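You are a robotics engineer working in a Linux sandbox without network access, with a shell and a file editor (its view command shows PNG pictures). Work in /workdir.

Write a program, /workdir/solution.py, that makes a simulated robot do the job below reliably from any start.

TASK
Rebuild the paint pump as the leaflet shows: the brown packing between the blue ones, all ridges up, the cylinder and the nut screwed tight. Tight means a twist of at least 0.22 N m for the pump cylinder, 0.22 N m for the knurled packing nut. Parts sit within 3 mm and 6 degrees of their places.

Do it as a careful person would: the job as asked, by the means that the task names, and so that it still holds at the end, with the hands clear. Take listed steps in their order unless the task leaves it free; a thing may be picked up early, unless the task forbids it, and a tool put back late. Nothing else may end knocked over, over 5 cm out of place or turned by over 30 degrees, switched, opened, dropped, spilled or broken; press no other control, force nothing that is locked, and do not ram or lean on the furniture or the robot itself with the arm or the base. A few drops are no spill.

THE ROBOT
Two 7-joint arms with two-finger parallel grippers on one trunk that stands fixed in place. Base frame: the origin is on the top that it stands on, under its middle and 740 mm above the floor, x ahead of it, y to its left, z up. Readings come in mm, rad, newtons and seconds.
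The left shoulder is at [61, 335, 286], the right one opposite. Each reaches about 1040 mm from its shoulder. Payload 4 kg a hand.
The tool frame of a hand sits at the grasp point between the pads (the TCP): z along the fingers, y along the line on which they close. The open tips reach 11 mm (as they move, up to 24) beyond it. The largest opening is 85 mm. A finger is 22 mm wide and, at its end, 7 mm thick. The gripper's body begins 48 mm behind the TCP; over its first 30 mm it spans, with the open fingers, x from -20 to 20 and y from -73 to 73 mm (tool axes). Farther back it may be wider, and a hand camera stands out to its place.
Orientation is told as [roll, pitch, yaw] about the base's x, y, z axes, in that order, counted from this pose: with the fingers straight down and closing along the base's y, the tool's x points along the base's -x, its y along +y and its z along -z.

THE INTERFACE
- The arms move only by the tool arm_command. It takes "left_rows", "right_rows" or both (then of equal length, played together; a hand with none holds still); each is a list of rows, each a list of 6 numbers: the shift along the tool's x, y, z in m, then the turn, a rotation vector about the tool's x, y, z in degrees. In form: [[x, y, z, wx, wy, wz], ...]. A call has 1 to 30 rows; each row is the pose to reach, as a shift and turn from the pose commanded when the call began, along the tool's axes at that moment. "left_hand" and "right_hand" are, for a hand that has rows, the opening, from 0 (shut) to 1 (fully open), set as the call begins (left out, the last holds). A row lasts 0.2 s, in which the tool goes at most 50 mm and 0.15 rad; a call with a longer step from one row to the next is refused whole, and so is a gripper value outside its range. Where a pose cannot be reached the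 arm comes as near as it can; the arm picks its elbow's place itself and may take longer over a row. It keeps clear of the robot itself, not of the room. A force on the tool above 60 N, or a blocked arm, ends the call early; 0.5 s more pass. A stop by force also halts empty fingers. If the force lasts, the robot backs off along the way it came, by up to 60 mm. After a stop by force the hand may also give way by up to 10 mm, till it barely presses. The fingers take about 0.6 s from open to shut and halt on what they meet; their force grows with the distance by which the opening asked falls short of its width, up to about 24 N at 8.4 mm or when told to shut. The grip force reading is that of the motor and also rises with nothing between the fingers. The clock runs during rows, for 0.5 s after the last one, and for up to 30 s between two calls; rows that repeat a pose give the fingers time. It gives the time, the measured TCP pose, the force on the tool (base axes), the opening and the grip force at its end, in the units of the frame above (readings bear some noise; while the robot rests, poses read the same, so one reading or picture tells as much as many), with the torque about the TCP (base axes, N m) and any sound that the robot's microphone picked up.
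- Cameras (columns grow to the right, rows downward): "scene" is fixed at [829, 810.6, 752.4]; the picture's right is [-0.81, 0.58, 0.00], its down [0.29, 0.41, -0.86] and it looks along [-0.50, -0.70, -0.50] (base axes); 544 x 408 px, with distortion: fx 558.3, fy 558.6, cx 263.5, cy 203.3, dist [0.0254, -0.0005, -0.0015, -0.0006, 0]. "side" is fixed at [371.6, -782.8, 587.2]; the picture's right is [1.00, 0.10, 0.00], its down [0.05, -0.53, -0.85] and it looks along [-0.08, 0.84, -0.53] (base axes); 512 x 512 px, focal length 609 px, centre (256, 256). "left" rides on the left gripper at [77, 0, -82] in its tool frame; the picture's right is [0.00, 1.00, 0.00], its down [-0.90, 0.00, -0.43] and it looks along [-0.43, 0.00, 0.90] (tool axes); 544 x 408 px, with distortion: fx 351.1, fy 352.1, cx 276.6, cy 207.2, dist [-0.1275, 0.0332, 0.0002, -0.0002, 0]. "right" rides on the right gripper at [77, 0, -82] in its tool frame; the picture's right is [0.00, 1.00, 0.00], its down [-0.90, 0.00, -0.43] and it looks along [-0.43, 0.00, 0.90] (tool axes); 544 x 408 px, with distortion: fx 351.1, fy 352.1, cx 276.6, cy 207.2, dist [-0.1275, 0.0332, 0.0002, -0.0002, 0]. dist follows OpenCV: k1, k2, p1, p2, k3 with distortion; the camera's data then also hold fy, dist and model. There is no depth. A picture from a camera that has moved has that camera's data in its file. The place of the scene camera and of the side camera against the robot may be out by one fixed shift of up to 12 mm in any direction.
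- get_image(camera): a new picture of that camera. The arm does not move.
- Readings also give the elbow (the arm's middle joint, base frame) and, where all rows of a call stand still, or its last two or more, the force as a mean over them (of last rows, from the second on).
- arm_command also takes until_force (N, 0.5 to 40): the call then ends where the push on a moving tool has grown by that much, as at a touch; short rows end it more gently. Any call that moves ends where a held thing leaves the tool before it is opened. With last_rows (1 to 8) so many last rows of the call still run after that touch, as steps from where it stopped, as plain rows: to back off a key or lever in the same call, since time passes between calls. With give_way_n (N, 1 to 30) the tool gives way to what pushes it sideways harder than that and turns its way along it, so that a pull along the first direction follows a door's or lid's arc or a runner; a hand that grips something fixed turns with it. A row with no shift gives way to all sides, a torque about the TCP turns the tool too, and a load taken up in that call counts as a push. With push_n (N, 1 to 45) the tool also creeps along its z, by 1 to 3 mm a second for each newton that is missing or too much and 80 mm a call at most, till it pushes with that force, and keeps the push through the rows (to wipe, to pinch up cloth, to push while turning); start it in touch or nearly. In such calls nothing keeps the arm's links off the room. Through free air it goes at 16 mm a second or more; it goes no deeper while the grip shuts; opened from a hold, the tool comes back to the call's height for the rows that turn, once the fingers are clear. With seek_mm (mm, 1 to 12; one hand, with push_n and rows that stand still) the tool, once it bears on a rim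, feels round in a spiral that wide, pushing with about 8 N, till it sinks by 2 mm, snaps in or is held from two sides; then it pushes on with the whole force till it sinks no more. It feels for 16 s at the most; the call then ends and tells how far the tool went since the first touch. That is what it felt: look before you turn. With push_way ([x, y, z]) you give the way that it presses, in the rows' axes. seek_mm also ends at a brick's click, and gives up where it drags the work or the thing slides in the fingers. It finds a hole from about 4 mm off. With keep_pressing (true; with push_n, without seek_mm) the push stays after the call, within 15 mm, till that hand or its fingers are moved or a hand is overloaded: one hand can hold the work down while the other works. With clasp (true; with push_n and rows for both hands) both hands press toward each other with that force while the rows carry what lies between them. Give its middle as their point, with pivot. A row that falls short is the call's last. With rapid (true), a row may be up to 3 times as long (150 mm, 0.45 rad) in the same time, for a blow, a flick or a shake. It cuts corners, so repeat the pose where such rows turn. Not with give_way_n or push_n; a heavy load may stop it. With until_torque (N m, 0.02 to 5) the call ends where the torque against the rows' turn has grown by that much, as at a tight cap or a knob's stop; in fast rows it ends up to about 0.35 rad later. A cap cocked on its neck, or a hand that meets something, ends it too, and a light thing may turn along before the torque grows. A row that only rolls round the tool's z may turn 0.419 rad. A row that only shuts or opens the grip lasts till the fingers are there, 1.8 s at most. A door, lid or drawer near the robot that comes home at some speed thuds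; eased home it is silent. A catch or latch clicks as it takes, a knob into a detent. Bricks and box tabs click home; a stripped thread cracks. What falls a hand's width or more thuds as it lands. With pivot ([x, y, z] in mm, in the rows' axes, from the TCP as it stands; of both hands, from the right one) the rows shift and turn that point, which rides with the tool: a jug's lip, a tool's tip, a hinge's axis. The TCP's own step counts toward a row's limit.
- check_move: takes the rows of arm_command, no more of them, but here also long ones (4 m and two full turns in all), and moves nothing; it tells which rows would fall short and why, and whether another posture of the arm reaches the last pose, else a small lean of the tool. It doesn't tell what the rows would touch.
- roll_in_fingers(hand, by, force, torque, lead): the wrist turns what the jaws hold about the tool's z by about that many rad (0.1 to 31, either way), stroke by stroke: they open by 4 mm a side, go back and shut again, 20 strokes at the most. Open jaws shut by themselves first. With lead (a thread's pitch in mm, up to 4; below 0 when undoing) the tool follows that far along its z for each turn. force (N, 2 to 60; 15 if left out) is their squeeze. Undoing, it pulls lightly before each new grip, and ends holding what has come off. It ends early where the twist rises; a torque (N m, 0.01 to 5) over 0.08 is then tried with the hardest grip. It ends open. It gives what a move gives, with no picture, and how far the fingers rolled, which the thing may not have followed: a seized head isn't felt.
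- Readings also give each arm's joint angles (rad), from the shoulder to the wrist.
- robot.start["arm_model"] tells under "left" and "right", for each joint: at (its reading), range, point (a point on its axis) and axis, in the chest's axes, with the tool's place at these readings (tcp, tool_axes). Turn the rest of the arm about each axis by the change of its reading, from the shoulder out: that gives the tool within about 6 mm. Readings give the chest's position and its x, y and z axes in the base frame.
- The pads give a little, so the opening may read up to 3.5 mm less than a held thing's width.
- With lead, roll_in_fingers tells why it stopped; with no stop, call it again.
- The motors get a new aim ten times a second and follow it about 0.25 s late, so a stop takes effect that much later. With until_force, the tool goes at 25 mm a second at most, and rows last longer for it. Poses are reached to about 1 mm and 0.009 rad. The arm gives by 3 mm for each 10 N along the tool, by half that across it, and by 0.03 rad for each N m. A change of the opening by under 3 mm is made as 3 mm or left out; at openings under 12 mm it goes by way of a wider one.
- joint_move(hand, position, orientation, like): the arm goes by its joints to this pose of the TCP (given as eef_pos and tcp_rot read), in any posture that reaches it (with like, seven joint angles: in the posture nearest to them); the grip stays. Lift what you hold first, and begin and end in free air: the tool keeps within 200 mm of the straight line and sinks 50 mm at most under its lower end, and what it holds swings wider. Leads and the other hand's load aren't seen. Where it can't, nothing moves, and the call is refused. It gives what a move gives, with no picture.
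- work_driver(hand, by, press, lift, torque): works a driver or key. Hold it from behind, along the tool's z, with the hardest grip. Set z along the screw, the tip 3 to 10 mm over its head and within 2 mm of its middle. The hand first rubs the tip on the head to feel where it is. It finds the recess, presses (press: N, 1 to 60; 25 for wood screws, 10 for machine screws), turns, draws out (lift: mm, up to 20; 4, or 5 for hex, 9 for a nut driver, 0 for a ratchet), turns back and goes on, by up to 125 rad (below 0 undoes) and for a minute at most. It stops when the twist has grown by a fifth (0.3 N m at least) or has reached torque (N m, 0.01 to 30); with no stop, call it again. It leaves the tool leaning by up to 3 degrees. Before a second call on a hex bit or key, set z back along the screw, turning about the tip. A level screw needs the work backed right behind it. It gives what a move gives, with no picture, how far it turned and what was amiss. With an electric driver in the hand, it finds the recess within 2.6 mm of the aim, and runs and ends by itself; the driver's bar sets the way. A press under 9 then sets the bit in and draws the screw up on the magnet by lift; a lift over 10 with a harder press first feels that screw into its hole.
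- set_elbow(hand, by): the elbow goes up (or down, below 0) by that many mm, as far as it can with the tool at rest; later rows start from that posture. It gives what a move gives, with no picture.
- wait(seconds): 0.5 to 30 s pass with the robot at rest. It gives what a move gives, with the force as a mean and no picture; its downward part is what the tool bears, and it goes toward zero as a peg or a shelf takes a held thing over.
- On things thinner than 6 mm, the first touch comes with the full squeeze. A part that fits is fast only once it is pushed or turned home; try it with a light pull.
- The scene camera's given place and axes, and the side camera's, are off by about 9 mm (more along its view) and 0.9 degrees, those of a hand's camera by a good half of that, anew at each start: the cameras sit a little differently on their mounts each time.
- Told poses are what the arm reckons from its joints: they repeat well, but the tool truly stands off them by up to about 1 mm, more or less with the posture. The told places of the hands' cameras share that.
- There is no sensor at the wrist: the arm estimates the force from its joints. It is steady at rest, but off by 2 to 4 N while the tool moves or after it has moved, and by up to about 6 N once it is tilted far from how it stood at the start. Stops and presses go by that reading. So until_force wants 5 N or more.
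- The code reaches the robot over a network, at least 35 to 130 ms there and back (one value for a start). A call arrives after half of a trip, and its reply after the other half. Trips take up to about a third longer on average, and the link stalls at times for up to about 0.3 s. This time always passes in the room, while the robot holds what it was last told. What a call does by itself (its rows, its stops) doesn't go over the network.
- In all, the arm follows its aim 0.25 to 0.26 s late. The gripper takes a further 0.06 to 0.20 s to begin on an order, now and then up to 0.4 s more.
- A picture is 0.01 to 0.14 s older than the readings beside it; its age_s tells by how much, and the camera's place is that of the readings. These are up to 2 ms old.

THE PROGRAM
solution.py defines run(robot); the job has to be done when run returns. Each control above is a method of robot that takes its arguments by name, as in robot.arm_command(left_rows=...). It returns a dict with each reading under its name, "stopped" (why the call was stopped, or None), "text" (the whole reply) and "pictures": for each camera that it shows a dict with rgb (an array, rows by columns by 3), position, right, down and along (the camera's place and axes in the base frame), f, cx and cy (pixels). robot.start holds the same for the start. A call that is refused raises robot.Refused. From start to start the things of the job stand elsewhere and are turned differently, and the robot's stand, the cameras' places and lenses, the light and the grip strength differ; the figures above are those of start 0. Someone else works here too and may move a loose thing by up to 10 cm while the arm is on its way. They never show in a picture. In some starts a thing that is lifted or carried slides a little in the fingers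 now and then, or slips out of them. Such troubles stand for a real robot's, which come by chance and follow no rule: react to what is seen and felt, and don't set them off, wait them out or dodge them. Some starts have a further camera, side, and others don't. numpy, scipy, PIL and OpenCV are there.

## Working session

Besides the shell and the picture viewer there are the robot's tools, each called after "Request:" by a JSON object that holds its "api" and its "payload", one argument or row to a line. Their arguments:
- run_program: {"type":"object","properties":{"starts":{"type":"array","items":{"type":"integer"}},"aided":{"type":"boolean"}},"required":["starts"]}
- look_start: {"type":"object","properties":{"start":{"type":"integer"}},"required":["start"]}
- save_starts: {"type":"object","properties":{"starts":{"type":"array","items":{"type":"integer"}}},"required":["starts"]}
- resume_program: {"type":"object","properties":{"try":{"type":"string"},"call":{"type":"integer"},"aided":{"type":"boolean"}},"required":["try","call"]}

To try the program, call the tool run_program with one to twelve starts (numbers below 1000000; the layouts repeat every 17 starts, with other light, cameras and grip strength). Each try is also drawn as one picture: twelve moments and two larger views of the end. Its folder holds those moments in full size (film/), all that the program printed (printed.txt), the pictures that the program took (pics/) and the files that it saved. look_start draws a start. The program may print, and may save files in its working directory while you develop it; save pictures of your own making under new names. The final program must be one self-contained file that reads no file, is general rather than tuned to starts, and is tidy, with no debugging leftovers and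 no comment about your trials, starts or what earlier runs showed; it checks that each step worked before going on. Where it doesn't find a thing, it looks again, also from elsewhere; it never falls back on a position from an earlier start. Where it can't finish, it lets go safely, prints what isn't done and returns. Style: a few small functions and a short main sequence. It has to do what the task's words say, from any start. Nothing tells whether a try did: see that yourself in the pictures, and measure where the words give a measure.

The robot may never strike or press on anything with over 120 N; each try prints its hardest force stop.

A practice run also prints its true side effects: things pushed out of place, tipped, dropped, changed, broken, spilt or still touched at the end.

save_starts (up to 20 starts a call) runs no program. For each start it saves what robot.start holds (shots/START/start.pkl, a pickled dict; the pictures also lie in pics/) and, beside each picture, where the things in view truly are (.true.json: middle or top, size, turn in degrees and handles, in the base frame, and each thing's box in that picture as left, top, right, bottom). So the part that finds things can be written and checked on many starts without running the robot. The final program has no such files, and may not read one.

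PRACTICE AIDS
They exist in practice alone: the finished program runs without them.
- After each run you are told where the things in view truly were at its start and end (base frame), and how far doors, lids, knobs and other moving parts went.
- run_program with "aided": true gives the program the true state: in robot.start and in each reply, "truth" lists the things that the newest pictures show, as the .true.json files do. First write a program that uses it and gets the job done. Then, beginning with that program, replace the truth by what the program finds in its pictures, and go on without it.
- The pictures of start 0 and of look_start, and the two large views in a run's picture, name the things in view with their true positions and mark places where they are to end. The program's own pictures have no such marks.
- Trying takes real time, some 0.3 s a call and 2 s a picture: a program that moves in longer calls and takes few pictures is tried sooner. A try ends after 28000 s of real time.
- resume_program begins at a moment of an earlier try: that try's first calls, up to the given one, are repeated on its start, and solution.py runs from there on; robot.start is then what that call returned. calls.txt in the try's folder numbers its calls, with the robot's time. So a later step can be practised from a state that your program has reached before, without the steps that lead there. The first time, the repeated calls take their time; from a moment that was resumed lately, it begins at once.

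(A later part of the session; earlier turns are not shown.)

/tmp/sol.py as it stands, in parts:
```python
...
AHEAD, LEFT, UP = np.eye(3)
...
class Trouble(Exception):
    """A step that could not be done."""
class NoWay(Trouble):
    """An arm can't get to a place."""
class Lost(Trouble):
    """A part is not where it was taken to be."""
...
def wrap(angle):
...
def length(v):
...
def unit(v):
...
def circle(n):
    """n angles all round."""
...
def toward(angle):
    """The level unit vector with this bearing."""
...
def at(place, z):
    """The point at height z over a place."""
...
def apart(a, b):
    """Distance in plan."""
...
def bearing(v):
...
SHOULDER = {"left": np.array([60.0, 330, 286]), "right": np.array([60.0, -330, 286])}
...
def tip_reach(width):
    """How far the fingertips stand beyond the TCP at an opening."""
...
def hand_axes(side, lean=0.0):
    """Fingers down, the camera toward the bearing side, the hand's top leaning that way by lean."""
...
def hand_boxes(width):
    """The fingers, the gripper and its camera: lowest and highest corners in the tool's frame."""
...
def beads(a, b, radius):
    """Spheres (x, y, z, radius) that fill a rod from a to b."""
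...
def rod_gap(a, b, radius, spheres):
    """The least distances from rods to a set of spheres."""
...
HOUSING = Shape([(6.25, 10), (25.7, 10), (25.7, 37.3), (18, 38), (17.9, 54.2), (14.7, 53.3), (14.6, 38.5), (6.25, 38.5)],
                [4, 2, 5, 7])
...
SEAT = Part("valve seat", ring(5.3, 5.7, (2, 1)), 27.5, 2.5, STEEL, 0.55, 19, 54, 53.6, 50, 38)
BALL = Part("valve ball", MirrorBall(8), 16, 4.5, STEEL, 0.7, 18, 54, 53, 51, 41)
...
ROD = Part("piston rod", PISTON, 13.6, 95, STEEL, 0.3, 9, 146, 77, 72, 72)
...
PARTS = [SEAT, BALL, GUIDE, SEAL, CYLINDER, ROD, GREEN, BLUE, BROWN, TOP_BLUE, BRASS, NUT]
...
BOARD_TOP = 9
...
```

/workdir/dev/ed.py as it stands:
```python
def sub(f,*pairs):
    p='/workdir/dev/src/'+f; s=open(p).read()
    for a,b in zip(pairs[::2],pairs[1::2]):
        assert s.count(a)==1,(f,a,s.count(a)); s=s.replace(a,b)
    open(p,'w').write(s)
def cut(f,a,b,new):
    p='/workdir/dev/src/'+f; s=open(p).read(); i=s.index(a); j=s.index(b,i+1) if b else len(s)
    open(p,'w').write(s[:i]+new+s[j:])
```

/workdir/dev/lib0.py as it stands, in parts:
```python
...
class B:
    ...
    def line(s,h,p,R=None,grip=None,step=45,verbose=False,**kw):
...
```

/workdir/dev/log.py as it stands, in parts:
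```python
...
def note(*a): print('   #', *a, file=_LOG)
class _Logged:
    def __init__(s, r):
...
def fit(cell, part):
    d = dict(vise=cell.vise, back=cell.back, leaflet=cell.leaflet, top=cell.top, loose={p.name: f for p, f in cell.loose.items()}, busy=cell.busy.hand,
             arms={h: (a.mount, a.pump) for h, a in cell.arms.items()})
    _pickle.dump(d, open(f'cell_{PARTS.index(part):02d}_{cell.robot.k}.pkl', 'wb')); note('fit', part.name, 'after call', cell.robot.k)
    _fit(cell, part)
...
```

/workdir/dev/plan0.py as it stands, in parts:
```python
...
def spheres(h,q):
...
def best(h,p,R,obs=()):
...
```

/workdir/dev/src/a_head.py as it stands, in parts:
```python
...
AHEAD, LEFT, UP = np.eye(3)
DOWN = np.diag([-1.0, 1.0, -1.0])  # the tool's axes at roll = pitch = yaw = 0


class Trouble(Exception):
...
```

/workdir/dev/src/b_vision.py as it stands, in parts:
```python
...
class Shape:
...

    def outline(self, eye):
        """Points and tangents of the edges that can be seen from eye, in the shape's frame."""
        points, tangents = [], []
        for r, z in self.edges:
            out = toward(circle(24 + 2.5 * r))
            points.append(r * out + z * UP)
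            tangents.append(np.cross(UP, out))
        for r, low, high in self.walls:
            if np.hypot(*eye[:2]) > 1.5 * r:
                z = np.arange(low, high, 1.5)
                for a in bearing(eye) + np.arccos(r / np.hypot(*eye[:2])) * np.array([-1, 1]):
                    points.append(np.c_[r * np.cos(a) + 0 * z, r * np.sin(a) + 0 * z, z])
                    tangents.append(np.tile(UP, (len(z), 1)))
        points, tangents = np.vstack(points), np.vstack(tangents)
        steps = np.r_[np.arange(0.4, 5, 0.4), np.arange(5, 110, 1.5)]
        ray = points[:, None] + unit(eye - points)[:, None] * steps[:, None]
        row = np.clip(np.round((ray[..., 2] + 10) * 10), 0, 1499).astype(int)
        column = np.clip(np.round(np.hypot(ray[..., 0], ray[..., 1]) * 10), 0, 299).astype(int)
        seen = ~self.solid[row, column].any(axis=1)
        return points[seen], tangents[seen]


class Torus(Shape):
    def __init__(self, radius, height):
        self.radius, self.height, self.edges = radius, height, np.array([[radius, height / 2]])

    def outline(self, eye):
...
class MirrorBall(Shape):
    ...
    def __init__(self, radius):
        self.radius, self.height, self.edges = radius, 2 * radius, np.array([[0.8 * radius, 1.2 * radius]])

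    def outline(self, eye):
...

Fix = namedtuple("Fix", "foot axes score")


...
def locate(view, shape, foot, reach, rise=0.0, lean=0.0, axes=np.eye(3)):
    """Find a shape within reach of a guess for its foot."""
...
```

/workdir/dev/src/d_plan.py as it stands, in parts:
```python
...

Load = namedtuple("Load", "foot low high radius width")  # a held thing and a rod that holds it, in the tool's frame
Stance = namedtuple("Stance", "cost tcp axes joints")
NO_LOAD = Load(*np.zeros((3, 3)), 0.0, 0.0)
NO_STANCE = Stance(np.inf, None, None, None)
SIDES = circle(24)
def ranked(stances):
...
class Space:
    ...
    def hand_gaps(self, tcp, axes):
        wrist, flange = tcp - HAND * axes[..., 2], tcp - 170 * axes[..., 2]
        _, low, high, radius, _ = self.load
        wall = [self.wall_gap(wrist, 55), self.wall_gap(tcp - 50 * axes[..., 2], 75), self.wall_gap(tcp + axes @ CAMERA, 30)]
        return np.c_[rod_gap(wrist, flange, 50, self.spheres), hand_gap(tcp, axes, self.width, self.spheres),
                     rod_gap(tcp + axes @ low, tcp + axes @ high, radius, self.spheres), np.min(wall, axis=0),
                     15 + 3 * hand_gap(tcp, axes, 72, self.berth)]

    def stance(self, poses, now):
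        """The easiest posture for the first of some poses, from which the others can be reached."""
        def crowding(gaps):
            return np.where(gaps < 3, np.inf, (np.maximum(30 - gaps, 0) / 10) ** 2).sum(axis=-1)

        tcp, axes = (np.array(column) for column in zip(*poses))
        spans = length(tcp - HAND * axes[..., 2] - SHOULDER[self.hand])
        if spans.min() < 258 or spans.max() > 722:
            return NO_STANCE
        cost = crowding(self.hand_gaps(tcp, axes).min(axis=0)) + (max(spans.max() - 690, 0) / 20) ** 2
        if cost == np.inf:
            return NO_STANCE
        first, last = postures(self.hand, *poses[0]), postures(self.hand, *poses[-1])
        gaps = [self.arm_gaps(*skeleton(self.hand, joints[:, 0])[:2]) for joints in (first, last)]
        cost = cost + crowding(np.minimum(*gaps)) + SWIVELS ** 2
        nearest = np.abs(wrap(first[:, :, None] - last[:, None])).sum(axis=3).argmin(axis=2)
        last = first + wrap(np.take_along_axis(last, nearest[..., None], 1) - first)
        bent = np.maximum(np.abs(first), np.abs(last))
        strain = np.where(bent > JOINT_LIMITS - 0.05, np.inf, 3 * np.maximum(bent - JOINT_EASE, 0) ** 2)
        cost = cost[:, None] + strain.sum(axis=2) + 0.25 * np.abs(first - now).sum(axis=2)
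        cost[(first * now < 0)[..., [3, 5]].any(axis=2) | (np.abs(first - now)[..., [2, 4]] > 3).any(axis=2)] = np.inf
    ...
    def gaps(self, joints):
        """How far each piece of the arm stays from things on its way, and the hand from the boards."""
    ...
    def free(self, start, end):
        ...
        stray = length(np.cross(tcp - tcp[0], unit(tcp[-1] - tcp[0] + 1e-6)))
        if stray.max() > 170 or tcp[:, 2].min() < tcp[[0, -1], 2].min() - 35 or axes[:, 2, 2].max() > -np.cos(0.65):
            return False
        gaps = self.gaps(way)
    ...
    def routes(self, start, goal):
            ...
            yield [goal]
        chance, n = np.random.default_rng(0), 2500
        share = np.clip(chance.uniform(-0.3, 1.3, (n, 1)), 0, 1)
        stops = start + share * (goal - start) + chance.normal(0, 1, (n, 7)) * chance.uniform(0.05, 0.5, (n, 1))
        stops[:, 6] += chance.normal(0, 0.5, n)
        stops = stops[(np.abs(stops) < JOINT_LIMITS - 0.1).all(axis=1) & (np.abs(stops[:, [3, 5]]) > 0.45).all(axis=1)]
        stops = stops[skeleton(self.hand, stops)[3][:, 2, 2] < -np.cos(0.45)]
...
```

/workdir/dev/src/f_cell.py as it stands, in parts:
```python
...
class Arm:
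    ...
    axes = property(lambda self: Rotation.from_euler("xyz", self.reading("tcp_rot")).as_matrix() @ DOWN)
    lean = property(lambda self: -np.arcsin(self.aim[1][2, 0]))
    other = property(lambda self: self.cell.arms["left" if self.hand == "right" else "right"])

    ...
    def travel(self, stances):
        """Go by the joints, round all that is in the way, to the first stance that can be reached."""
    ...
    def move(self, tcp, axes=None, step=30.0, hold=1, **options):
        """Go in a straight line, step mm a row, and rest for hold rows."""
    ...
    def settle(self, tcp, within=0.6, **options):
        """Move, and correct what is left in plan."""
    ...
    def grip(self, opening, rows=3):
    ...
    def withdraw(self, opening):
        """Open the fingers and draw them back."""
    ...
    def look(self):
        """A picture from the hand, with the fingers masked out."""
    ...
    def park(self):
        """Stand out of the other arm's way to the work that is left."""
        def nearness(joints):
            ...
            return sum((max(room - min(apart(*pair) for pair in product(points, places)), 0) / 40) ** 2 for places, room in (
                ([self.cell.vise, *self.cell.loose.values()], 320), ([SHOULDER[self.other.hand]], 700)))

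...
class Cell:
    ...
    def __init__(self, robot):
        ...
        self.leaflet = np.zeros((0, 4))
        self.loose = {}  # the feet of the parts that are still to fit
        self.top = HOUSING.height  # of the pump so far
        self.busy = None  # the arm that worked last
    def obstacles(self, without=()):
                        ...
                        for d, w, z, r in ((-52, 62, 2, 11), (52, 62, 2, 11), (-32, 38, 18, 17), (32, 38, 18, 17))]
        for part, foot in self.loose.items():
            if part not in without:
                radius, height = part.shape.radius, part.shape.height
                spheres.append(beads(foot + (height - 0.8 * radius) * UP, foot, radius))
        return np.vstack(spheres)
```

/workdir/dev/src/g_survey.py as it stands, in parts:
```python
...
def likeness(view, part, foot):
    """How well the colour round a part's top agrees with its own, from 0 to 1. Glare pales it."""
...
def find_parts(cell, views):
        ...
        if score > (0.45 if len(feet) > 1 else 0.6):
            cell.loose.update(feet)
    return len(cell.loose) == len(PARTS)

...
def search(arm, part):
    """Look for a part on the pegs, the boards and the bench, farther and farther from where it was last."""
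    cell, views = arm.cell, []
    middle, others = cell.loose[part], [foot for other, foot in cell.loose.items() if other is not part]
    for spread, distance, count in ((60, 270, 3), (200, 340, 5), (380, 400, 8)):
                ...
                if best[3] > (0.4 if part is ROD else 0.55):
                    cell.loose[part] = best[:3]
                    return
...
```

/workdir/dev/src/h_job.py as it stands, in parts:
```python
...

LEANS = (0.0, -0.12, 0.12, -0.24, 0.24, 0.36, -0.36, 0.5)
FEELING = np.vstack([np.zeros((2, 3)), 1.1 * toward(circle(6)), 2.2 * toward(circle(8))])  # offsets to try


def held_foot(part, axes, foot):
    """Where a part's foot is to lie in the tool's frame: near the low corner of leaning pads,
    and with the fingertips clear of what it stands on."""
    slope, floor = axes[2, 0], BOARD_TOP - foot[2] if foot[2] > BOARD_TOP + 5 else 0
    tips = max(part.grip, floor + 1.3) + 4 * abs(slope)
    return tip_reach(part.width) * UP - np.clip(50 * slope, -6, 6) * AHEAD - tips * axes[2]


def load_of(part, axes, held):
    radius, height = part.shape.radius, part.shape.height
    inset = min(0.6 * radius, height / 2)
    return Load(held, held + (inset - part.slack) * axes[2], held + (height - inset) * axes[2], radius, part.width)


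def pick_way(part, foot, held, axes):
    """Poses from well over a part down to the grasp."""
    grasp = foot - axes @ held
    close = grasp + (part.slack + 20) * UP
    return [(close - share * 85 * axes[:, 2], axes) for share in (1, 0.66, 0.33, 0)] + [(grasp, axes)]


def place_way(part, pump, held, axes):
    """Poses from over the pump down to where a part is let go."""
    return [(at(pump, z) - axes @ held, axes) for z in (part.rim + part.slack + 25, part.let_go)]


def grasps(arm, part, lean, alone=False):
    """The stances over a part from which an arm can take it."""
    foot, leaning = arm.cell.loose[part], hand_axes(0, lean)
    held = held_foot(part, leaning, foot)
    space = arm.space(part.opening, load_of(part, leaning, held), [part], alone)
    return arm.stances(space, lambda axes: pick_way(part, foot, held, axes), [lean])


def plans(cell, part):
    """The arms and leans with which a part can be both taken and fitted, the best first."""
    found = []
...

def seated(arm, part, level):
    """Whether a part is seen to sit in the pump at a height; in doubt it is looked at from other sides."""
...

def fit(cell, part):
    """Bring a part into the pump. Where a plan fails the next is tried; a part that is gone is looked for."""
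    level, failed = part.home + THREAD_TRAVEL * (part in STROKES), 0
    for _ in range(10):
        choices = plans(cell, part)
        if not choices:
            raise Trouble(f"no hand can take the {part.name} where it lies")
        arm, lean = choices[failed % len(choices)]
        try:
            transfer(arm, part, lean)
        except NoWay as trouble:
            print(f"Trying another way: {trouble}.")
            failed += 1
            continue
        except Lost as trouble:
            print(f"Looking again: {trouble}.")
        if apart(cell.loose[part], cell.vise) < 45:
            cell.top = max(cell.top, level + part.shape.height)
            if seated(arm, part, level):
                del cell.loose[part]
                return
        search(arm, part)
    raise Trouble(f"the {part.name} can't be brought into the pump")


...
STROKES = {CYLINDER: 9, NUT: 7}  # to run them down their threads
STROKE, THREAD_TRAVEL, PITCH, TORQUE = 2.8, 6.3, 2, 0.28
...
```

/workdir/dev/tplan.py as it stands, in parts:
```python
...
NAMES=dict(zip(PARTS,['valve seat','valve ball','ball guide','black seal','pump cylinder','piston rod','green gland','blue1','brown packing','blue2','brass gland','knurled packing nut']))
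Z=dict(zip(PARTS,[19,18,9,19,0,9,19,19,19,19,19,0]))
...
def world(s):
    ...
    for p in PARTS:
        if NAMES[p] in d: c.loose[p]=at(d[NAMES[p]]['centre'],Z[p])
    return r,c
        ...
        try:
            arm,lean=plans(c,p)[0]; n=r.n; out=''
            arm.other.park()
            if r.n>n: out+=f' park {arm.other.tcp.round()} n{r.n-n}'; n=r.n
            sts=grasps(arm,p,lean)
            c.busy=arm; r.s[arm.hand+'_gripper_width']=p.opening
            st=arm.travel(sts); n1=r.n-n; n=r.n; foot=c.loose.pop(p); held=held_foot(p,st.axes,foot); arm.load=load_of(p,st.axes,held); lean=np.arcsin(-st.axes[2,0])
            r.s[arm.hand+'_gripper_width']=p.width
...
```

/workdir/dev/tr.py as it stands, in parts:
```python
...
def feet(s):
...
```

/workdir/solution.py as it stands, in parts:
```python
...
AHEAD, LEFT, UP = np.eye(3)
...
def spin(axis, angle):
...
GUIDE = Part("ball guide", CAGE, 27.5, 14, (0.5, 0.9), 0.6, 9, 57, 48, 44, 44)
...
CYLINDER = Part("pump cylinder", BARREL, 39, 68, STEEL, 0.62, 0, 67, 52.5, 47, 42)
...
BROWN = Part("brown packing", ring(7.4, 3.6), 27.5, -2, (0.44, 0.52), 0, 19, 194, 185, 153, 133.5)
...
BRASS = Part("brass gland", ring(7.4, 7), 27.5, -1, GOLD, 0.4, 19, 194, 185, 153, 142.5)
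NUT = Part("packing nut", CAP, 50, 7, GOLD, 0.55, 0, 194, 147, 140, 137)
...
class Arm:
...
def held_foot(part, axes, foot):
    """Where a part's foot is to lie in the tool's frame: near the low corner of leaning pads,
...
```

View /tmp/a.png

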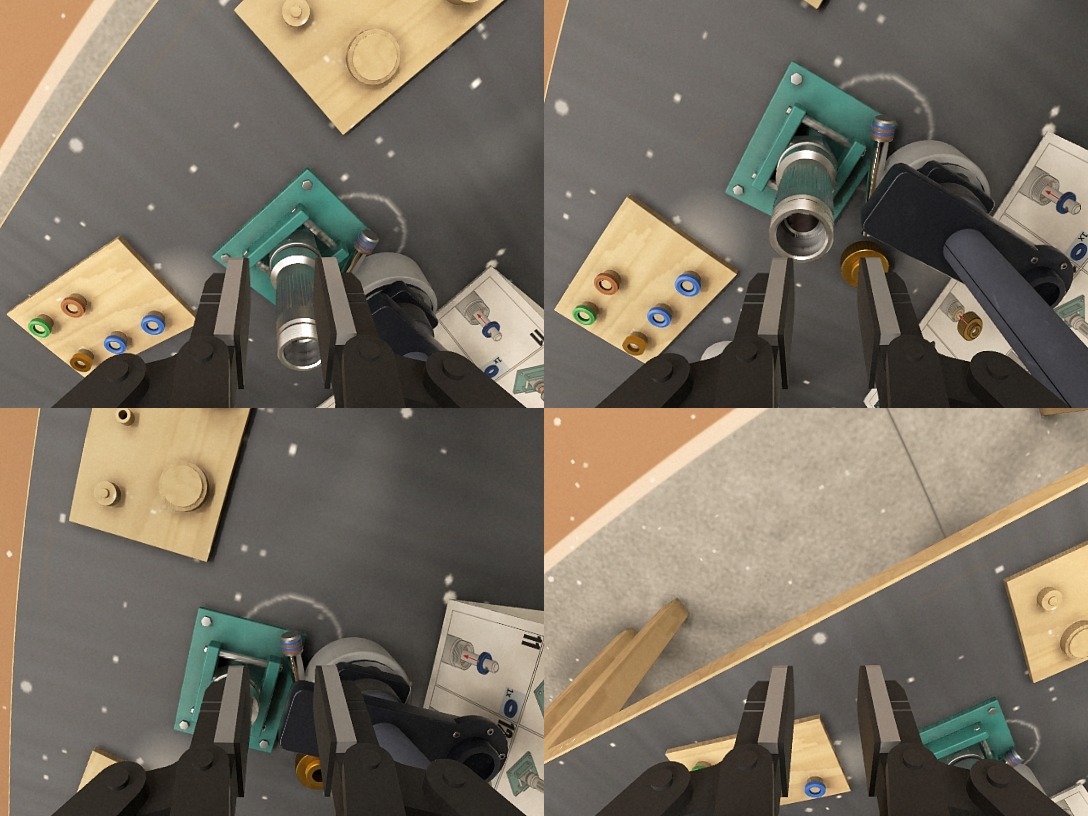

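```bash
cd /workdir && cp -r dev/src dev/old/src_029 && cat > /tmp/e1.py <<'E'
import sys; sys.path.insert(0,'/workdir/dev')
from ed import *
sub('b_vision.py',
'''        self.radius, self.height, self.edges = radius, height, np.array([[radius, height / 2]])
''','''        super().__init__([(radius, height / 2), (radius - height / 2, 0), (radius - height / 2, height)], [0])
''',
'''        self.radius, self.height, self.edges = radius, 2 * radius, np.array([[0.8 * radius, 1.2 * radius]])
''','''        super().__init__([(0.8 * radius, 1.2 * radius), (radius, radius), (0, 0), (0, 2 * radius)], [0])
''',
'''    def outline(self, eye):
        """Points and tangents''','''    def depth(self, up):
        """How far it reaches below its foot when its axis points along up."""
        return (self.section[:, 0] * np.hypot(*up[:2]) - self.section[:, 1] * up[2]).max()

    def outline(self, eye):
        """Points and tangents''',
'''Fix = namedtuple("Fix", "foot axes score")
''','''class Fix(namedtuple("Fix", "foot axes score", defaults=(np.eye(3), 0.0))):
    """How a round thing lies, and how well the pictures bear that out."""

    up = property(lambda self: self.axes[:, 2])
    tilt = property(lambda self: np.arccos(np.clip(self.axes[2, 2], -1, 1)))
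''')
sub('d_plan.py',
'''Load = namedtuple("Load", "foot low high radius width")  # a held thing and a rod that holds it, in the tool's frame''',
'''Load = namedtuple("Load", "foot up low high radius width")  # a held thing and a rod that holds it, in the tool's frame''',
'''np.zeros((3, 3)), 0.0, 0.0)''','''np.zeros((4, 3)), 0.0, 0.0)''',
'''        _, low, high, radius, _ = self.load''','''        _, _, low, high, radius, _ = self.load''',
'''        cost = crowding(self.hand_gaps(tcp, axes).min(axis=0)) + (max(spans.max() - 690, 0) / 20) ** 2
''','''        gaps = self.hand_gaps(tcp, axes)
        gaps[-1, 2] = max(gaps[-1, 2], 20)  # a load may touch things where it lies
        cost = crowding(gaps.min(axis=0)) + (max(spans.max() - 690, 0) / 20) ** 2
''',
'''        if stray.max() > 170 or tcp[:, 2].min() < tcp[[0, -1], 2].min() - 35 or axes[:, 2, 2].max() > -np.cos(0.65):
''','''        tilts = np.arccos(-axes[:, 2, 2].clip(-1, 1))
        if stray.max() > 170 or tcp[:, 2].min() < tcp[[0, -1], 2].min() - 35 or tilts.max() > max(0.5, *tilts[[0, -1]]) + 0.15:
''')
sub('f_cell.py',
'''    lean = property(lambda self: -np.arcsin(self.aim[1][2, 0]))
''','',
'''([self.cell.vise, *self.cell.loose.values()], 320)''','''([self.cell.vise, *(lie.foot for lie in self.cell.loose.values())], 320)''',
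'''        self.loose = {}  # the feet of the parts that are still to fit
''','''        self.laid = {}  # the feet of the parts as they were laid out
        self.loose = {}  # how the parts lie that are still to fit
        self.missed = np.zeros(3)  # the line on which the fingers last closed in vain
''',
'''        for part, foot in self.loose.items():
            if part not in without:
                radius, height = part.shape.radius, part.shape.height
                spheres.append(beads(foot + (height - 0.8 * radius) * UP, foot, radius))
        return np.vstack(spheres)
''','''        for part, lie in self.loose.items():
            if part not in without:
                radius, height = part.shape.radius, part.shape.height
                spheres.append(beads(lie.foot + (height - 0.8 * radius) * lie.up, lie.foot, radius))
        for part, foot in self.laid.items():
            if part.laid and all(apart(foot, lie.foot) > 35 for lie in self.loose.values()):
                spheres.append([*foot[:2], 6, 20])  # its empty peg
        return np.vstack(spheres)

    def free_spots(self, near, without):
        """Places on the bare bench between the things of the job, the roomiest and nearest first."""
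        places = np.array([at(p, 0) for p in (self.vise, *SHOULDER.values(), *self.laid.values())])
        spots = np.random.default_rng(0).dirichlet(np.full(len(places), 0.1), 1500) @ places
        boards = [[*foot[:2], 0, 55] for part, foot in self.laid.items() if part.laid]
        room = rod_gap(spots + 20 * UP, spots + 100 * UP, 0, np.vstack([self.obstacles(without), boards]))
        merit, chosen = np.minimum(room, 70) - 0.05 * length(spots - near), []
        while len(chosen) < 6:
            chosen.append(spots[merit.argmax()])
            merit -= 50 * (length(spots - chosen[-1]) < 50)
        return chosen
''')
sub('g_survey.py',
'''            cell.loose.update(feet)
    return len(cell.loose) == len(PARTS)''','''            cell.laid.update(feet)
            cell.loose.update({part: Fix(foot) for part, foot in feet.items()})
    return len(cell.loose) == len(PARTS)''',
'''    middle, others = cell.loose[part], [foot for other, foot in cell.loose.items() if other is not part]''',
'''    middle, others = cell.loose[part].foot, [lie.foot for other, lie in cell.loose.items() if other is not part]''',
'''cell.loose[part] = best[:3]''','''cell.loose[part] = Fix(best[:3])''')
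cut('h_job.py','LEANS = ','def seated(','''LEANS = (0.0, -0.12, 0.12, -0.24, 0.24, 0.36, -0.36, 0.5)
STEEP_LEANS = (-1.05, -0.9, -0.75, -0.5, -0.25, 0.0, 0.25, 0.5, 0.7)  # for parts that have fallen over
FEELING = np.vstack([np.zeros((2, 3)), 1.1 * toward(circle(6)), 2.2 * toward(circle(8))])  # offsets to try


def load_of(part, foot, up):
    radius, height = part.shape.radius, part.shape.height
    inset = min(0.6 * radius, height / 2)
    return Load(foot, up, foot + (inset - part.slack) * up, foot + (height - inset) * up, radius, part.width)


def grasp_of(part, lie, axes):
    """The load that a hand with these axes takes up: just over the low corner of leaning pads,
    and with the fingertips clear of the bench or the board."""
    slope, middle = axes[2, 0], lie.foot + part.shape.height / 2 * lie.up
    floor = np.clip(lie.foot[2] - part.shape.depth(lie.up), 0, BOARD_TOP)
    corner = max(middle[2] - 8 if lie.tilt else lie.foot[2] + part.grip, floor + 1.3)
    inset = 0.7 / max(abs(slope), 0.7 / 11)
    tips = tip_reach(part.width) * UP - np.sign(slope) * (11 - inset) * AHEAD
    return load_of(part, tips + (lie.foot - at(middle, corner + inset * abs(slope))) @ axes, lie.up @ axes)


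def upright_lean(load):
    """The lean of the hand at which its load stands upright."""
    return np.arctan2(-load.up[0], -load.up[2])


def way_down(part, foot, load, axes):
    """Poses from well over a place down to where the load's foot is there."""
    grasp = foot - axes @ load.foot
    close = grasp + (part.slack + 20) * UP
    return [(close - share * 85 * axes[:, 2], axes) for share in (1, 0.66, 0.33, 0)] + [(grasp, axes)]


def place_way(part, pump, load, axes):
    """Poses from over the pump down to where a part is let go."""
    return [(at(pump, z) - axes @ load.foot, axes) for z in (part.rim + part.slack + 25, part.let_go)]


def grasps(arm, part, lean, sides, alone=False):
    """The stances over a part from which an arm can take it, and the load that it then has."""
    lie = arm.cell.loose[part]
    load = grasp_of(part, lie, hand_axes(sides[0], lean))
    space = arm.space(part.opening, load, [part], alone)
    stances = arm.stances(space, lambda axes: way_down(part, lie.foot, grasp_of(part, lie, axes), axes), [lean], sides)
    return ranked(s._replace(cost=s.cost + 8 * (s.axes[:, 1] @ arm.cell.missed) ** 2) for s in stances), load


def plans(cell, part):
    """The arms, leans and sides with which an upright part can be both taken and fitted, the best first."""
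    found = []
    for lean, arm in product(LEANS, cell.arms.values()):
        picks, load = grasps(arm, part, lean, SIDES, alone=True)
        space = arm.space(part.opening, load, [part, HOUSING], alone=True)
        places = picks and arm.stances(space, lambda axes: place_way(part, cell.vise, load, axes), [lean])
        if places:
            cost = (30 if part is SEAT else 16) * abs(lean) + (arm is not cell.busy) + picks[0].cost + places[0].cost
            found.append((cost, arm, lean, SIDES))
    return [plan[1:] for plan in sorted(found, key=lambda plan: plan[0])]


def righting_lean(load, lean):
    """The lean at which to set down what was taken with lean, and how far from upright that leaves it.
    A part is turned only if it then stands or topples the right way."""
    steepest = np.clip(upright_lean(load), -1.1, 0.87)
    new = steepest if abs(upright_lean(load) - steepest) < 0.05 or abs(steepest - lean) > 1.7 else lean
    return new, abs(wrap(upright_lean(load) - new))


def righting_plans(cell, part):
    """The arms, leans and sides with which a fallen part can be taken and turned toward upright, the best first."""
    lie, found = cell.loose[part], []
    choices = [SIDES] if lie.tilt > 3 else bearing(lie.up) + np.array([[0], [np.pi]])
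    for lean, arm, sides in product(STEEP_LEANS, cell.arms.values(), choices):
        picks, load = grasps(arm, part, lean, sides, alone=True)
        if picks:
            new, left = righting_lean(load, lean)
            found.append((25 * left + 3 * (lean ** 2 + new ** 2) + (arm is not cell.busy) + picks[0].cost, arm, lean, sides))
    return [plan[1:] for plan in sorted(found, key=lambda plan: plan[0])]


def spot(arm, part, reach):
    """Find a part close to where it is taken to be; gives the way down to it."""
    view, axes, lie = arm.look(), arm.aim[1], arm.cell.loose[part]
    fix = locate(view, part.shape, lie.foot, reach, axes=lie.axes)._replace(axes=lie.axes)
    note('spot', part.name, fix.foot, (fix.foot - lie.foot).round(1), round(fix.score, 2), round(likeness(view, part, fix.foot), 2))
    if fix.score < (0.35 if part is ROD else 0.45):
        raise Lost(f"the {part.name} is not where it was")
    arm.cell.loose[part] = fix
    return [tcp for tcp, _ in way_down(part, fix.foot, grasp_of(part, fix, axes), axes)]


def pick(arm, part):
    """From a stance over a part, take it and lift it."""
    arm.move(spot(arm, part, 12)[-2])
    hover, *_, close, grasp = spot(arm, part, 3)
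    arm.settle(grasp, step=5, until_force=9)
    lie = arm.cell.loose[part]
    load = load_of(part, (lie.foot - arm.tcp) @ arm.axes * [1, 0, 1], lie.up @ arm.aim[1])
    if length(arm.tcp - grasp) < 6:
        arm.grip(0, rows=4)
    if abs(arm.width + 0.5 - part.width) > 2.5:
        arm.cell.missed = arm.axes[:, 1]
        raise Lost(f"the fingers missed the {part.name}")
    arm.load = load
    del arm.cell.loose[part]
    arm.move(close, step=6, hold=0)
    arm.move(hover)


def check_hold(arm, part):
    """See whether the held part has slid. The picture leaves its distance in doubt; things mostly slide down."""
    if part is BALL:
        return
    view, (radius, height) = arm.look(), part.shape.edges[0]
    foot = view.tcp + view.tool_axes @ arm.load.foot
    fix = locate(view, part.shape, foot - (part.slack / 2 - 2) * UP, 4, rise=part.slack / 2 + 2, lean=0.02)
    top = fix.foot + height * fix.up
    slide, ray, along = top - height * UP - foot, unit(top - view.eye), np.cross(view.tool_axes[:, 1], UP)
    slide -= np.clip(slide @ along / (ray @ along), -55 / radius, 55 / radius) * ray
    note('inhand', part.name, arm.load.foot, slide @ view.tool_axes, np.degrees(fix.axes[:2, 2]).round(1), round(fix.score, 2))
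    if fix.score < 0.35:
        raise NoWay(f"the {part.name} sits askew in the fingers")
    if length(slide) > 2.5:
        held = arm.load.foot + slide @ view.tool_axes * [1, 0, 1]
        arm.load = load_of(part, held, arm.load.up)._replace(width=arm.load.width)


def place(arm, part):
    """Carry the held part to the pump and lower it, feeling for the way in."""
    def over(place, z):
        return at(place, z) - arm.aim[1] @ arm.load.foot

    def foot():
        return arm.tcp + arm.axes @ arm.load.foot

    check_hold(arm, part)
    space = arm.space(part.opening, without=[HOUSING])
    arm.travel(arm.stances(space, lambda axes: place_way(part, arm.pump, arm.load, axes), [upright_lean(arm.load)]))
    for offset in FEELING:
        if not offset.any():
            arm.move(place_way(part, arm.pump, arm.load, arm.aim[1])[0][0])
            check_hold(arm, part)
        if arm.settle(over(arm.pump + offset, part.rim + 3), step=5, until_force=9):
            arm.move(arm.aim[0] - (part.rim + 3 - part.let_go) * UP, step=2.5, until_force=6)
        if foot()[2] > part.past and part in STROKES:
            check_hold(arm, part)
        note('lowered', part.name, foot() - at(arm.pump, 0), offset)
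        if foot()[2] < part.past:
            return
        arm.move(over(foot(), max(part.rim, foot()[2]) + 3), step=10, hold=0)
    arm.move(over(arm.pump, part.rim + part.slack + 25))
    raise NoWay(f"the {part.name} does not go in")


def lay_down(arm, part):
    """Set the held part down on the bare bench, as near to upright as the hand can lean; failing that, below the hand."""
    def way(axes, spot):
        up, corners = axes @ arm.load.up, np.array([list(product(*box.T)) for box in hand_boxes(0)])
        under = (arm.load.foot - corners) @ axes[2]
        level = max(part.shape.depth(up), under[0].max() + 1.5, under[1:].max() + BOARD_TOP + 3)
        return way_down(part, at(spot - part.shape.height / 2 * up, level), arm.load, axes)

    lean, space = -np.arcsin(arm.aim[1][2, 0]), arm.space(part.opening)
    for new in (righting_lean(arm.load, lean)[0], lean):
        with suppress(NoWay):
            axes = arm.travel(ranked(
                stance._replace(cost=stance.cost + rank) for rank, spot in enumerate(arm.cell.free_spots(arm.tcp))
                for stance in arm.stances(space, lambda axes: way(axes, spot), [new])[:2])).axes
            arm.move(arm.tcp + 85 * axes[:, 2], until_force=9)
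            break
    arm.move(at(arm.aim[0], way(arm.aim[1], arm.tcp)[-1][0][2]), step=4, until_force=6)


def transfer(arm, part, lean, sides):
    """Take a part to the pump, or a fallen one to a free spot. However that ends, the hand is left empty
    and the part's last place is noted."""
    cell, fallen = arm.cell, arm.cell.loose[part].tilt
    arm.other.park()
    cell.busy = arm
    arm.grip(part.opening)
    arm.travel(grasps(arm, part, lean, sides)[0])
    try:
        pick(arm, part)
        (lay_down if fallen else place)(arm, part)
    except NoWay:
        if arm.load is not NO_LOAD:
            lay_down(arm, part)
        raise
    finally:
        cell.loose.setdefault(part, Fix(at(arm.tcp + arm.axes @ arm.load.foot, 0)))
        arm.withdraw(part.width + 9)


''')
sub('f_cell.py','def free_spots(self, near, without):','def free_spots(self, near):','self.obstacles(without), boards','self.obstacles(), boards')
cut('h_job.py','def fit(','\n\n# ----','''def fit(cell, part):
    """Bring a part into the pump. Where a plan fails the next is tried; a part that is gone is looked for."""
    level, failed, cell.missed = part.home + THREAD_TRAVEL * (part in STROKES), 0, np.zeros(3)
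    for _ in range(14):
        choices = (righting_plans if cell.loose[part].tilt else plans)(cell, part)
        if not choices:
            raise Trouble(f"no hand can take the {part.name} where it lies")
        arm, lean, sides = choices[failed % len(choices)]
        try:
            transfer(arm, part, lean, sides)
        except NoWay as trouble:
            print(f"Trying another way: {trouble}.")
            failed += 1
            continue
        except Lost as trouble:
            print(f"Looking again: {trouble}.")
        if apart(cell.loose[part].foot, cell.vise) < 45:
            cell.top = max(cell.top, level + part.shape.height)
            if seated(arm, part, level):
                del cell.loose[part]
                return
        search(arm, part)
    raise Trouble(f"the {part.name} can't be brought into the pump")
''')
E
python3 /tmp/e1.py && sed -i 's/loose={p.name: f for p, f in cell.loose.items()}/laid={p.name: f for p, f in cell.laid.items()}, loose={p.name: tuple(f) for p, f in cell.loose.items()}/' dev/log.py && ./mk.sh </dev/null && cat dev/lay.py | head -30
```

```text
import json,glob,pickle,numpy as np
def truth(s):
    d={}
    for f in sorted(glob.glob(f'/workdir/shots/{s}/pics/*.true.json')):
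        for t in json.load(open(f))['things']:
            n=t['name']
            if n=='blue packing':
                n='blue1' if 'blue1' not in d or d['blue1']['centre']==t['centre'] else 'blue2'
            d[n]=t
    return d
def start(s): return pickle.load(open(f'/workdir/shots/{s}/start.pkl','rb'))
if __name__=='__main__':
    for s in range(17):
        d=truth(s); st=start(s)
        f=lambda n:'%s(%d,%d,%d°)'%(n.split()[-1][:4] if n!='packing board' else 'pb',*d[n]['centre'][:2],d[n]['yaw']) if n in d else n[:4]+'?'
        print(s,*[f(n) for n in('valve parts board','packing board','pump cylinder','knurled packing nut','leaflet')],'L',np.round(st['left_eef_pos']).astype(int),'R',np.round(st['right_eef_pos']).astype(int),'cam',np.round(st['pictures']['scene']['position']).astype(int))
```

```bash
cd /workdir && python3 - <<'E'
s=open('dev/tplan.py').read()
s=s.replace("c.loose[p]=at(d[NAMES[p]]['centre'],Z[p])","c.laid[p]=at(d[NAMES[p]]['centre'],Z[p]); c.loose[p]=Fix(c.laid[p])")
s=s.replace("arm,lean=plans(c,p)[0]","arm,lean,sides=plans(c,p)[0]").replace("sts=grasps(arm,p,lean)","sts,load=grasps(arm,p,lean,sides)")
s=s.replace("foot=c.loose.pop(p); held=held_foot(p,st.axes,foot); arm.load=load_of(p,st.axes,held); lean=np.arcsin(-st.axes[2,0])","c.loose.pop(p); held=arm.load=load")
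open('dev/tplan.py','w').write(s)
E
cat > dev/tright.py <<'E'
import sys; sys.path.insert(0,'/workdir/dev')
from tplan import *
import solution
rng=np.random.default_rng(1)
def fake_move(self,tcp,*a,**k): pass
Arm.move=fake_move
for s in map(int,sys.argv[1:]):
  print('start',s)
  for p,kind in ((GUIDE,'lie'),(GUIDE,'flip'),(CYLINDER,'lie'),(ROD,'lie'),(BROWN,'flip'),(BRASS,'flip'),(NUT,'flip'),(NUT,'lie')):
    r,c=world(s); t=time.time()
    if p not in c.loose: continue
    for q in PARTS[:PARTS.index(p)]: c.loose.pop(q,0); c.top=max(c.top,q.home+q.shape.height)
    o=c.loose.pop(p).foot
    for _ in range(200):
        xy=at(o+rng.uniform()*(c.vise-o)+rng.normal(0,35,3),0)
        ax=spin(UP,rng.uniform(0,7))@spin(LEFT,np.pi if kind=='flip' else np.pi/2)
        foot=xy-p.shape.height/2*ax[:,2]; foot[2]=p.shape.depth(ax[:,2])
        if rod_gap(foot[None],(foot+p.shape.height*ax[:,2])[None],p.shape.radius*.7,c.obstacles())[0]>0: break
    c.loose[p]=Fix(foot,ax); c.busy=c.arms['left']
    out=f'  {p.name[-8:]:8s} {kind:4s} {(xy-c.vise)[:2].round()}'
    for rep in range(3):
      pl=righting_plans(c,p); 
      if not pl: out+=' NO PLAN'; break
      for k,(arm,lean,sides) in enumerate(pl[:4]):
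        try:
            arm.other.park(); c.busy=arm; r.s[arm.hand+'_gripper_width']=p.opening; n=r.n
            sts,load=grasps(arm,p,lean,sides); st=arm.travel(sts); break
        except NoWay: out+=' (noway)'
      else: break
      c.loose.pop(p); arm.load=load; r.s[arm.hand+'_gripper_width']=p.width; new,left=righting_lean(load,lean); n1=r.n-n; n=r.n
      lay_down(arm,p); got=-np.arcsin(arm.aim[1][2,0]); up=arm.aim[1]@load.up; mid=arm.tcp+85*arm.aim[1][:,2]+arm.aim[1]@(load.foot+p.shape.height/2*load.up)
      out+=f' | {arm.hand[0]} {lean:.2f}>{got:.2f} c{st.cost:.0f} n{n1},{r.n-n} tilt {np.degrees(np.arccos(min(up[2],1))):.0f} at {(mid-c.vise)[:2].round()}'+(' FAIL' if r.n==n else '')
      arm.load=NO_LOAD
      if up[2]>.99 or (up[2]>.2 and p.shape.height<10): break
      ax=spin(UP,bearing(up))@spin(LEFT,np.pi if up[2]<-.4 else np.pi/2); foot=mid-p.shape.height/2*ax[:,2]; foot[2]=p.shape.depth(ax[:,2]); c.loose[p]=Fix(foot,ax)
    print(out,f'{time.time()-t:.0f}s',flush=True)
E
(python3 dev/tright.py 0 6 8 13 > /tmp/r1.txt 2>&1 &  python3 dev/tright.py 3 5 9 11 > /tmp/r2.txt 2>&1; wait); cat /tmp/r1.txt /tmp/r2.txt
```

```text
start 0
  ll guide lie  [  77. -102.] | l 0.00>-0.00 c11 n1,1 tilt 90 at [   7. -108.] | l 0.50>-1.07 c3 n1,2 tilt 0 at [-15. 272.] 1s
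  ll guide flip [  92. -126.] | l -0.25>-0.25 c10 n1,1 tilt 180 at [ -13. -139.] | l 0.70>-1.10 c3 n1,2 tilt 77 at [-15. 272.] | r 0.50>-1.07 c7 n2,2 tilt 0 at [-27. 279.] 3s
  cylinder lie  [-102.  -86.] | l 0.50>-1.07 c2 n1,2 tilt 0 at [-109. -120.] 1s
  ston rod lie  [  95. -126.] | l -0.90>0.67 c15 n1,2 tilt 0 at [-109. -120.] 1s
   packing flip [80. 67.] | l -1.05>0.87 c13 n1,1 tilt 70 at [-15. 272.] 1s
  ss gland flip [ 68. 186.] | r 0.70>-1.10 c10 n1,2 tilt 77 at [ -52. -140.] 1s
  king nut flip [-101.  216.] | l -1.05>0.87 c3 n2,1 tilt 70 at [-27. 279.] | l 0.50>0.50 c0 n1,1 tilt 90 at [-10. 242.] | l 0.50>0.50 c0 n1,1 tilt 90 at [-10. 224.] 2s
  king nut lie  [-39. 148.] | l -1.05>0.52 c4 n2,2 tilt 0 at [-10. 224.] 1s
start 6
  ll guide lie  [ 16. -74.] NO PLAN 0s
  ll guide flip [ 206. -170.] | r -1.05>0.87 c5 n1,1 tilt 70 at [151. -16.] | r 0.50>-1.07 c3 n1,2 tilt 0 at [139.  31.] 2s
  cylinder lie  [-124. -132.] | l 0.50>-1.07 c15 n2,2 tilt 0 at [ -61. -153.] 2s
  ston rod lie  [  46. -127.] | l 0.50>-1.07 c5 n1,3 tilt 0 at [135. -24.] 1s
   packing flip [ 88. 149.] | r -1.05>0.87 c3 n1,1 tilt 70 at [145.  80.] 1s
  ss gland flip [ -6. 120.] | l 0.70>-1.10 c3 n1,2 tilt 77 at [132.  66.] 1s
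  king nut flip [-134.  118.] | r 0.70>-1.10 c1 n1,1 tilt 77 at [132.  66.] | r 0.70>-0.87 c2 n3,2 tilt 0 at [132.  66.] 2s
  king nut lie  [-119.   85.] NO PLAN 0s
start 8
  ll guide lie  [ 107. -254.] NO PLAN 0s
  ll guide flip [  87. -255.] NO PLAN 0s
  cylinder lie  [ -45. -108.] | l 0.70>-0.87 c8 n1,2 tilt 0 at [ -90. -144.] 1s
  ston rod lie  [  18. -167.] | l 0.25>0.25 c12 n1,1 tilt 90 at [136.  -5.] | l 0.50>-1.07 c1 n1,2 tilt 0 at [136.  -5.] 1s
   packing flip [ 54. 109.] | r 0.70>-1.10 c4 n1,2 tilt 77 at [132.  65.] 2s
  ss gland flip [  6. 104.] NO PLAN 0s
  king nut flip [ -2. -56.] NO PLAN 0s
  king nut lie  [-10.  81.] NO PLAN 0s
start 13
  ll guide lie  [ 143. -113.] NO PLAN 0s
  ll guide flip [ 78. -42.] | r -1.05>0.87 c8 n1,1 tilt 70 at [140.  21.] | r 0.50>-1.07 c4 n1,2 tilt 0 at [139.  26.] 2s
  cylinder lie  [ -53. -141.] | l 0.50>-1.07 c4 n2,2 tilt 0 at [ -81. -172.] 2s
  ston rod lie  [  86. -267.] NO PLAN 0s
   packing flip [126. 205.] | l 0.70>-1.10 c10 n1,2 tilt 77 at [139.  26.] 1s
  ss gland flip [102. 268.] | l 0.70>-1.10 c9 n1,2 tilt 77 at [139.  26.] 1s
  king nut flip [ -2. 136.] | l 0.70>-1.10 c2 n1,2 tilt 77 at [139.  26.] | l 0.50>-1.07 c6 n2,2 tilt 0 at [140.  21.] 2s
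  king nut lie  [-11. 163.] | r -0.75>0.82 c2 n1,1 tilt 0 at [-27. 147.] 1s
start 3
  ll guide lie  [-101.   94.] (noway) | l 0.00>-0.00 c8 n2,1 tilt 90 at [-78. 261.] | l 0.00>-0.00 c0 n1,1 tilt 90 at [-78. 261.] | l 0.00>-0.00 c0 n1,1 tilt 90 at [-78. 261.] 10s
  ll guide flip [-172.  118.] NO PLAN 0s
  cylinder lie  [-18. 183.] | l 0.50>-1.07 c4 n2,2 tilt 0 at [ -96. -100.] 3s
  ston rod lie  [-226.  242.] NO PLAN 0s
   packing flip [ 32. -29.] NO PLAN 0s
  ss gland flip [  25. -142.] | r 0.25>0.25 c8 n1,1 tilt 180 at [146. -75.] | r 0.70>-1.10 c1 n1,2 tilt 77 at [ -90. -123.] 3s
  king nut flip [164.   2.] | r 0.70>-1.10 c1 n1,1 tilt 77 at [188. -57.] | r 0.50>-1.07 c2 n2,2 tilt 0 at [173. -29.] 3s
  king nut lie  [118. -74.] | r 0.50>-1.07 c9 n1,2 tilt 0 at [160. -31.] 2s
start 5
  ll guide lie  [-27. 109.] NO PLAN 0s
  ll guide flip [-36. 205.] | r 0.70>-1.10 c5 n2,2 tilt 77 at [-101.  -96.] | l -0.75>0.82 c8 n2,1 tilt 0 at [-101.  -96.] 4s
  cylinder lie  [-65.  86.] | l -0.25>-0.25 c4 n3,1 tilt 90 at [ 50. 133.] | l -0.25>-0.25 c1 n1,1 tilt 90 at [ 50. 133.] | l -0.25>-0.25 c1 n1,1 tilt 90 at [ 50. 133.] 4s
  ston rod lie  [-111.   97.] NO PLAN 0s
   packing flip [  14. -195.] | r 0.70>-1.10 c3 n1,1 tilt 77 at [ -92. -120.] 1s
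  ss gland flip [ 54. -96.] | r -1.05>0.87 c9 n1,2 tilt 70 at [ 50. 133.] 1s
  king nut flip [135.  39.] | r 0.70>-1.10 c1 n1,1 tilt 77 at [146. -53.] | r 0.50>-1.07 c2 n1,2 tilt 0 at [146. -53.] 2s
  king nut lie  [124.  52.] | r 0.00>-0.00 c1 n1,1 tilt 90 at [146. -53.] | r 0.00>-0.00 c0 n1,1 tilt 90 at [146. -53.] | r 0.00>-0.00 c0 n1,1 tilt 90 at [146. -53.] 2s
start 9
  ll guide lie  [-137.  101.] NO PLAN 0s
  ll guide flip [-237.  193.] (noway) (noway) | l -0.25>-0.25 c6 n2,2 tilt 180 at [-165.  435.] | l -1.05>0.87 c2 n3,1 tilt 70 at [-219.  430.] (noway) (noway) | r 0.70>-0.87 c1 n2,2 tilt 0 at [-158.  405.] 35s
  cylinder lie  [  9. 132.] | l 0.50>-1.07 c4 n2,2 tilt 0 at [-148.  433.] 3s
  ston rod lie  [-53. 131.] | l 0.25>0.25 c7 n2,1 tilt 90 at [ 51. 137.] | l 0.50>-1.07 c6 n1,2 tilt 0 at [-148.  433.] 5s
   packing flip [  79. -167.] | r 0.70>-1.10 c4 n1,2 tilt 77 at [ -77. -111.] 1s
  ss gland flip [  79. -158.] | r 0.70>-1.10 c2 n1,2 tilt 77 at [ -77. -111.] 1s
  king nut flip [ 65. -71.] | r 0.70>-1.10 c5 n1,1 tilt 77 at [119. -97.] | r 0.00>-0.00 c2 n1,1 tilt 90 at [119. -97.] | r 0.50>-1.07 c2 n1,2 tilt 0 at [124. -80.] 2s
  king nut lie  [ 90. -48.] | r 0.25>0.25 c8 n1,1 tilt 90 at [124. -80.] | r 0.00>-0.00 c0 n1,1 tilt 90 at [124. -80.] | r 0.00>-0.00 c0 n1,1 tilt 90 at [124. -80.] 2s
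start 11
  ll guide lie  [-130.  170.] NO PLAN 0s
  ll guide flip [-100.   48.] | l 0.70>0.70 c8 n2,1 tilt 180 at [-107.  -80.] | r 0.70>-1.10 c1 n1,1 tilt 77 at [-106. -127.] | r -0.75>0.82 c4 n1,1 tilt 0 at [-107.  -80.] 4s
  cylinder lie  [ -0. 122.] | l 0.50>-1.07 c11 n2,2 tilt 0 at [-107.  -80.] 3s
  ston rod lie  [-111.  176.] | l 0.70>-0.87 c9 n3,1 tilt 0 at [-138.  375.] 4s
   packing flip [  74. -190.] | r -0.25>-0.25 c12 n1,1 tilt 180 at [ -55. -165.] | r -1.05>0.87 c4 n1,1 tilt 70 at [-106. -127.] 1s
  ss gland flip [ 156. -213.] | r 0.70>-1.10 c9 n1,2 tilt 77 at [ -55. -165.] 1s
  king nut flip [189. -80.] | l 0.70>0.70 c2 n3,1 tilt 180 at [138. -66.] | l 0.70>0.70 c1 n1,1 tilt 180 at [138. -66.] | l 0.70>0.70 c1 n1,1 tilt 180 at [138. -66.] 6s
  king nut lie  [ 70. -78.] | r 0.50>-1.07 c3 n1,2 tilt 0 at [ -59. -139.] 1s
```

```bash
cd /workdir && cat > /tmp/e2.py <<'E'
import sys; sys.path.insert(0,'/workdir/dev')
from ed import *
cut('h_job.py','def righting_lean(','def righting_plans','''def righting_lean(part, load, lean):
    """The lean at which to set down what was taken with lean, and how far from upright that leaves it.
    A squat part topples the rest of the way; a tall one is turned only if it then stands."""
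    new = np.clip(upright_lean(load), -1.1, 0.87)
    if part.shape.height > 2 * part.shape.radius and abs(upright_lean(load) - new) > 0.05:
        new = lean
    return new, abs(wrap(upright_lean(load) - new))


''')
sub('h_job.py','righting_lean(load, lean)\n','righting_lean(part, load, lean)\n','righting_lean(arm.load, lean)[0]','righting_lean(part, arm.load, lean)[0]',
'''                stance._replace(cost=stance.cost + rank) for rank, spot in enumerate(arm.cell.free_spots(arm.tcp))
                for stance in arm.stances(space, lambda axes: way(axes, spot), [new])[:2])).axes''',
'''                s._replace(cost=s.cost + rank + CHANCE.uniform(0, 4)) for rank, spot in enumerate(arm.cell.free_spots(arm.tcp))
                for s in arm.stances(space, lambda axes: way(axes, spot), [new]))).axes''')
sub('a_head.py','''at roll = pitch = yaw = 0
''','''at roll = pitch = yaw = 0
CHANCE = np.random.default_rng(0)
''')
sub('f_cell.py','np.random.default_rng(0).dirichlet','CHANCE.dirichlet')
sub('d_plan.py','''        chance, n = np.random.default_rng(0), 2500
        share = np.clip(chance.uniform(-0.3, 1.3, (n, 1)), 0, 1)
        stops = start + share * (goal - start) + chance.normal(0, 1, (n, 7)) * chance.uniform(0.05, 0.5, (n, 1))
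        stops[:, 6] += chance.normal(0, 0.5, n)
''','''        n = 2500
        share = np.clip(CHANCE.uniform(-0.3, 1.3, (n, 1)), 0, 1)
        stops = start + share * (goal - start) + CHANCE.normal(0, 1, (n, 7)) * CHANCE.uniform(0.05, 0.5, (n, 1))
        stops[:, 6] += CHANCE.normal(0, 0.5, n)
''')
E
python3 /tmp/e2.py; ./mk.sh </dev/null; cat > dev/tblock.py <<'E'
import sys; sys.path.insert(0,'/workdir/dev')
from tplan import *
import cv2
rng=np.random.default_rng(1)
ims=[]
for s,p,kind in ((6,GUIDE,'lie'),(6,BROWN,'flip'),(6,ROD,'lie'),(9,GUIDE,'lie'),(9,BROWN,'flip'),(9,ROD,'lie')):
    r,c=world(s)
    for q in PARTS[:PARTS.index(p)]: c.loose.pop(q,0); c.top=max(c.top,q.home+q.shape.height)
    o=c.loose.pop(p).foot; c.busy=c.arms['left']
    im=np.full((500,500,3),255,np.uint8); mid=(o+c.vise)/2; P=lambda q:tuple(np.round([250-(q[1]-mid[1])*.9,250-(q[0]-mid[0])*.9]).astype(int).tolist())
    for b in c.obstacles():
        if b[2]<130: cv2.circle(im,P(b),int(b[3]*.9),(200,200,200),1)
    n=bad=0
    for _ in range(150):
        xy=at(o+rng.uniform()*(c.vise-o)+rng.normal(0,45,3),0)
        ax=spin(UP,rng.uniform(0,7))@spin(LEFT,np.pi if kind=='flip' else np.pi/2)
        onb=any(apart(xy,f)<45 for q,f in c.laid.items() if q.laid)
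        foot=xy-p.shape.height/2*ax[:,2]; foot[2]=p.shape.depth(ax[:,2])+9*onb
        c.loose.pop(p,0)
        if rod_gap(foot[None],(foot+p.shape.height*ax[:,2])[None],p.shape.radius*.8,c.obstacles())[0]<0 or (np.abs((xy-c.vise)@np.c_[c.back,np.cross(UP,c.back)])<[65,78]).all(): continue
        c.loose[p]=Fix(foot,ax); pl=righting_plans(c,p); n+=1; bad+=not pl
        col=(0,160,0) if pl else (0,0,255)
        cv2.circle(im,P(xy),3,col,-1)
        if kind=='lie': cv2.line(im,P(xy),P(xy+12*ax[:,2]),col,1)
    print(s,p.name,n,bad,flush=True); ims.append(im)
cv2.imwrite('/tmp/a.png',np.vstack([np.hstack(ims[:3]),np.hstack(ims[3:])]))
E
python3 dev/tblock.py
```

```text
6 ball guide 79 29
6 brown packing 84 0
6 piston rod 46 6
9 ball guide 69 22
9 brown packing 94 0
9 piston rod 30 9
```

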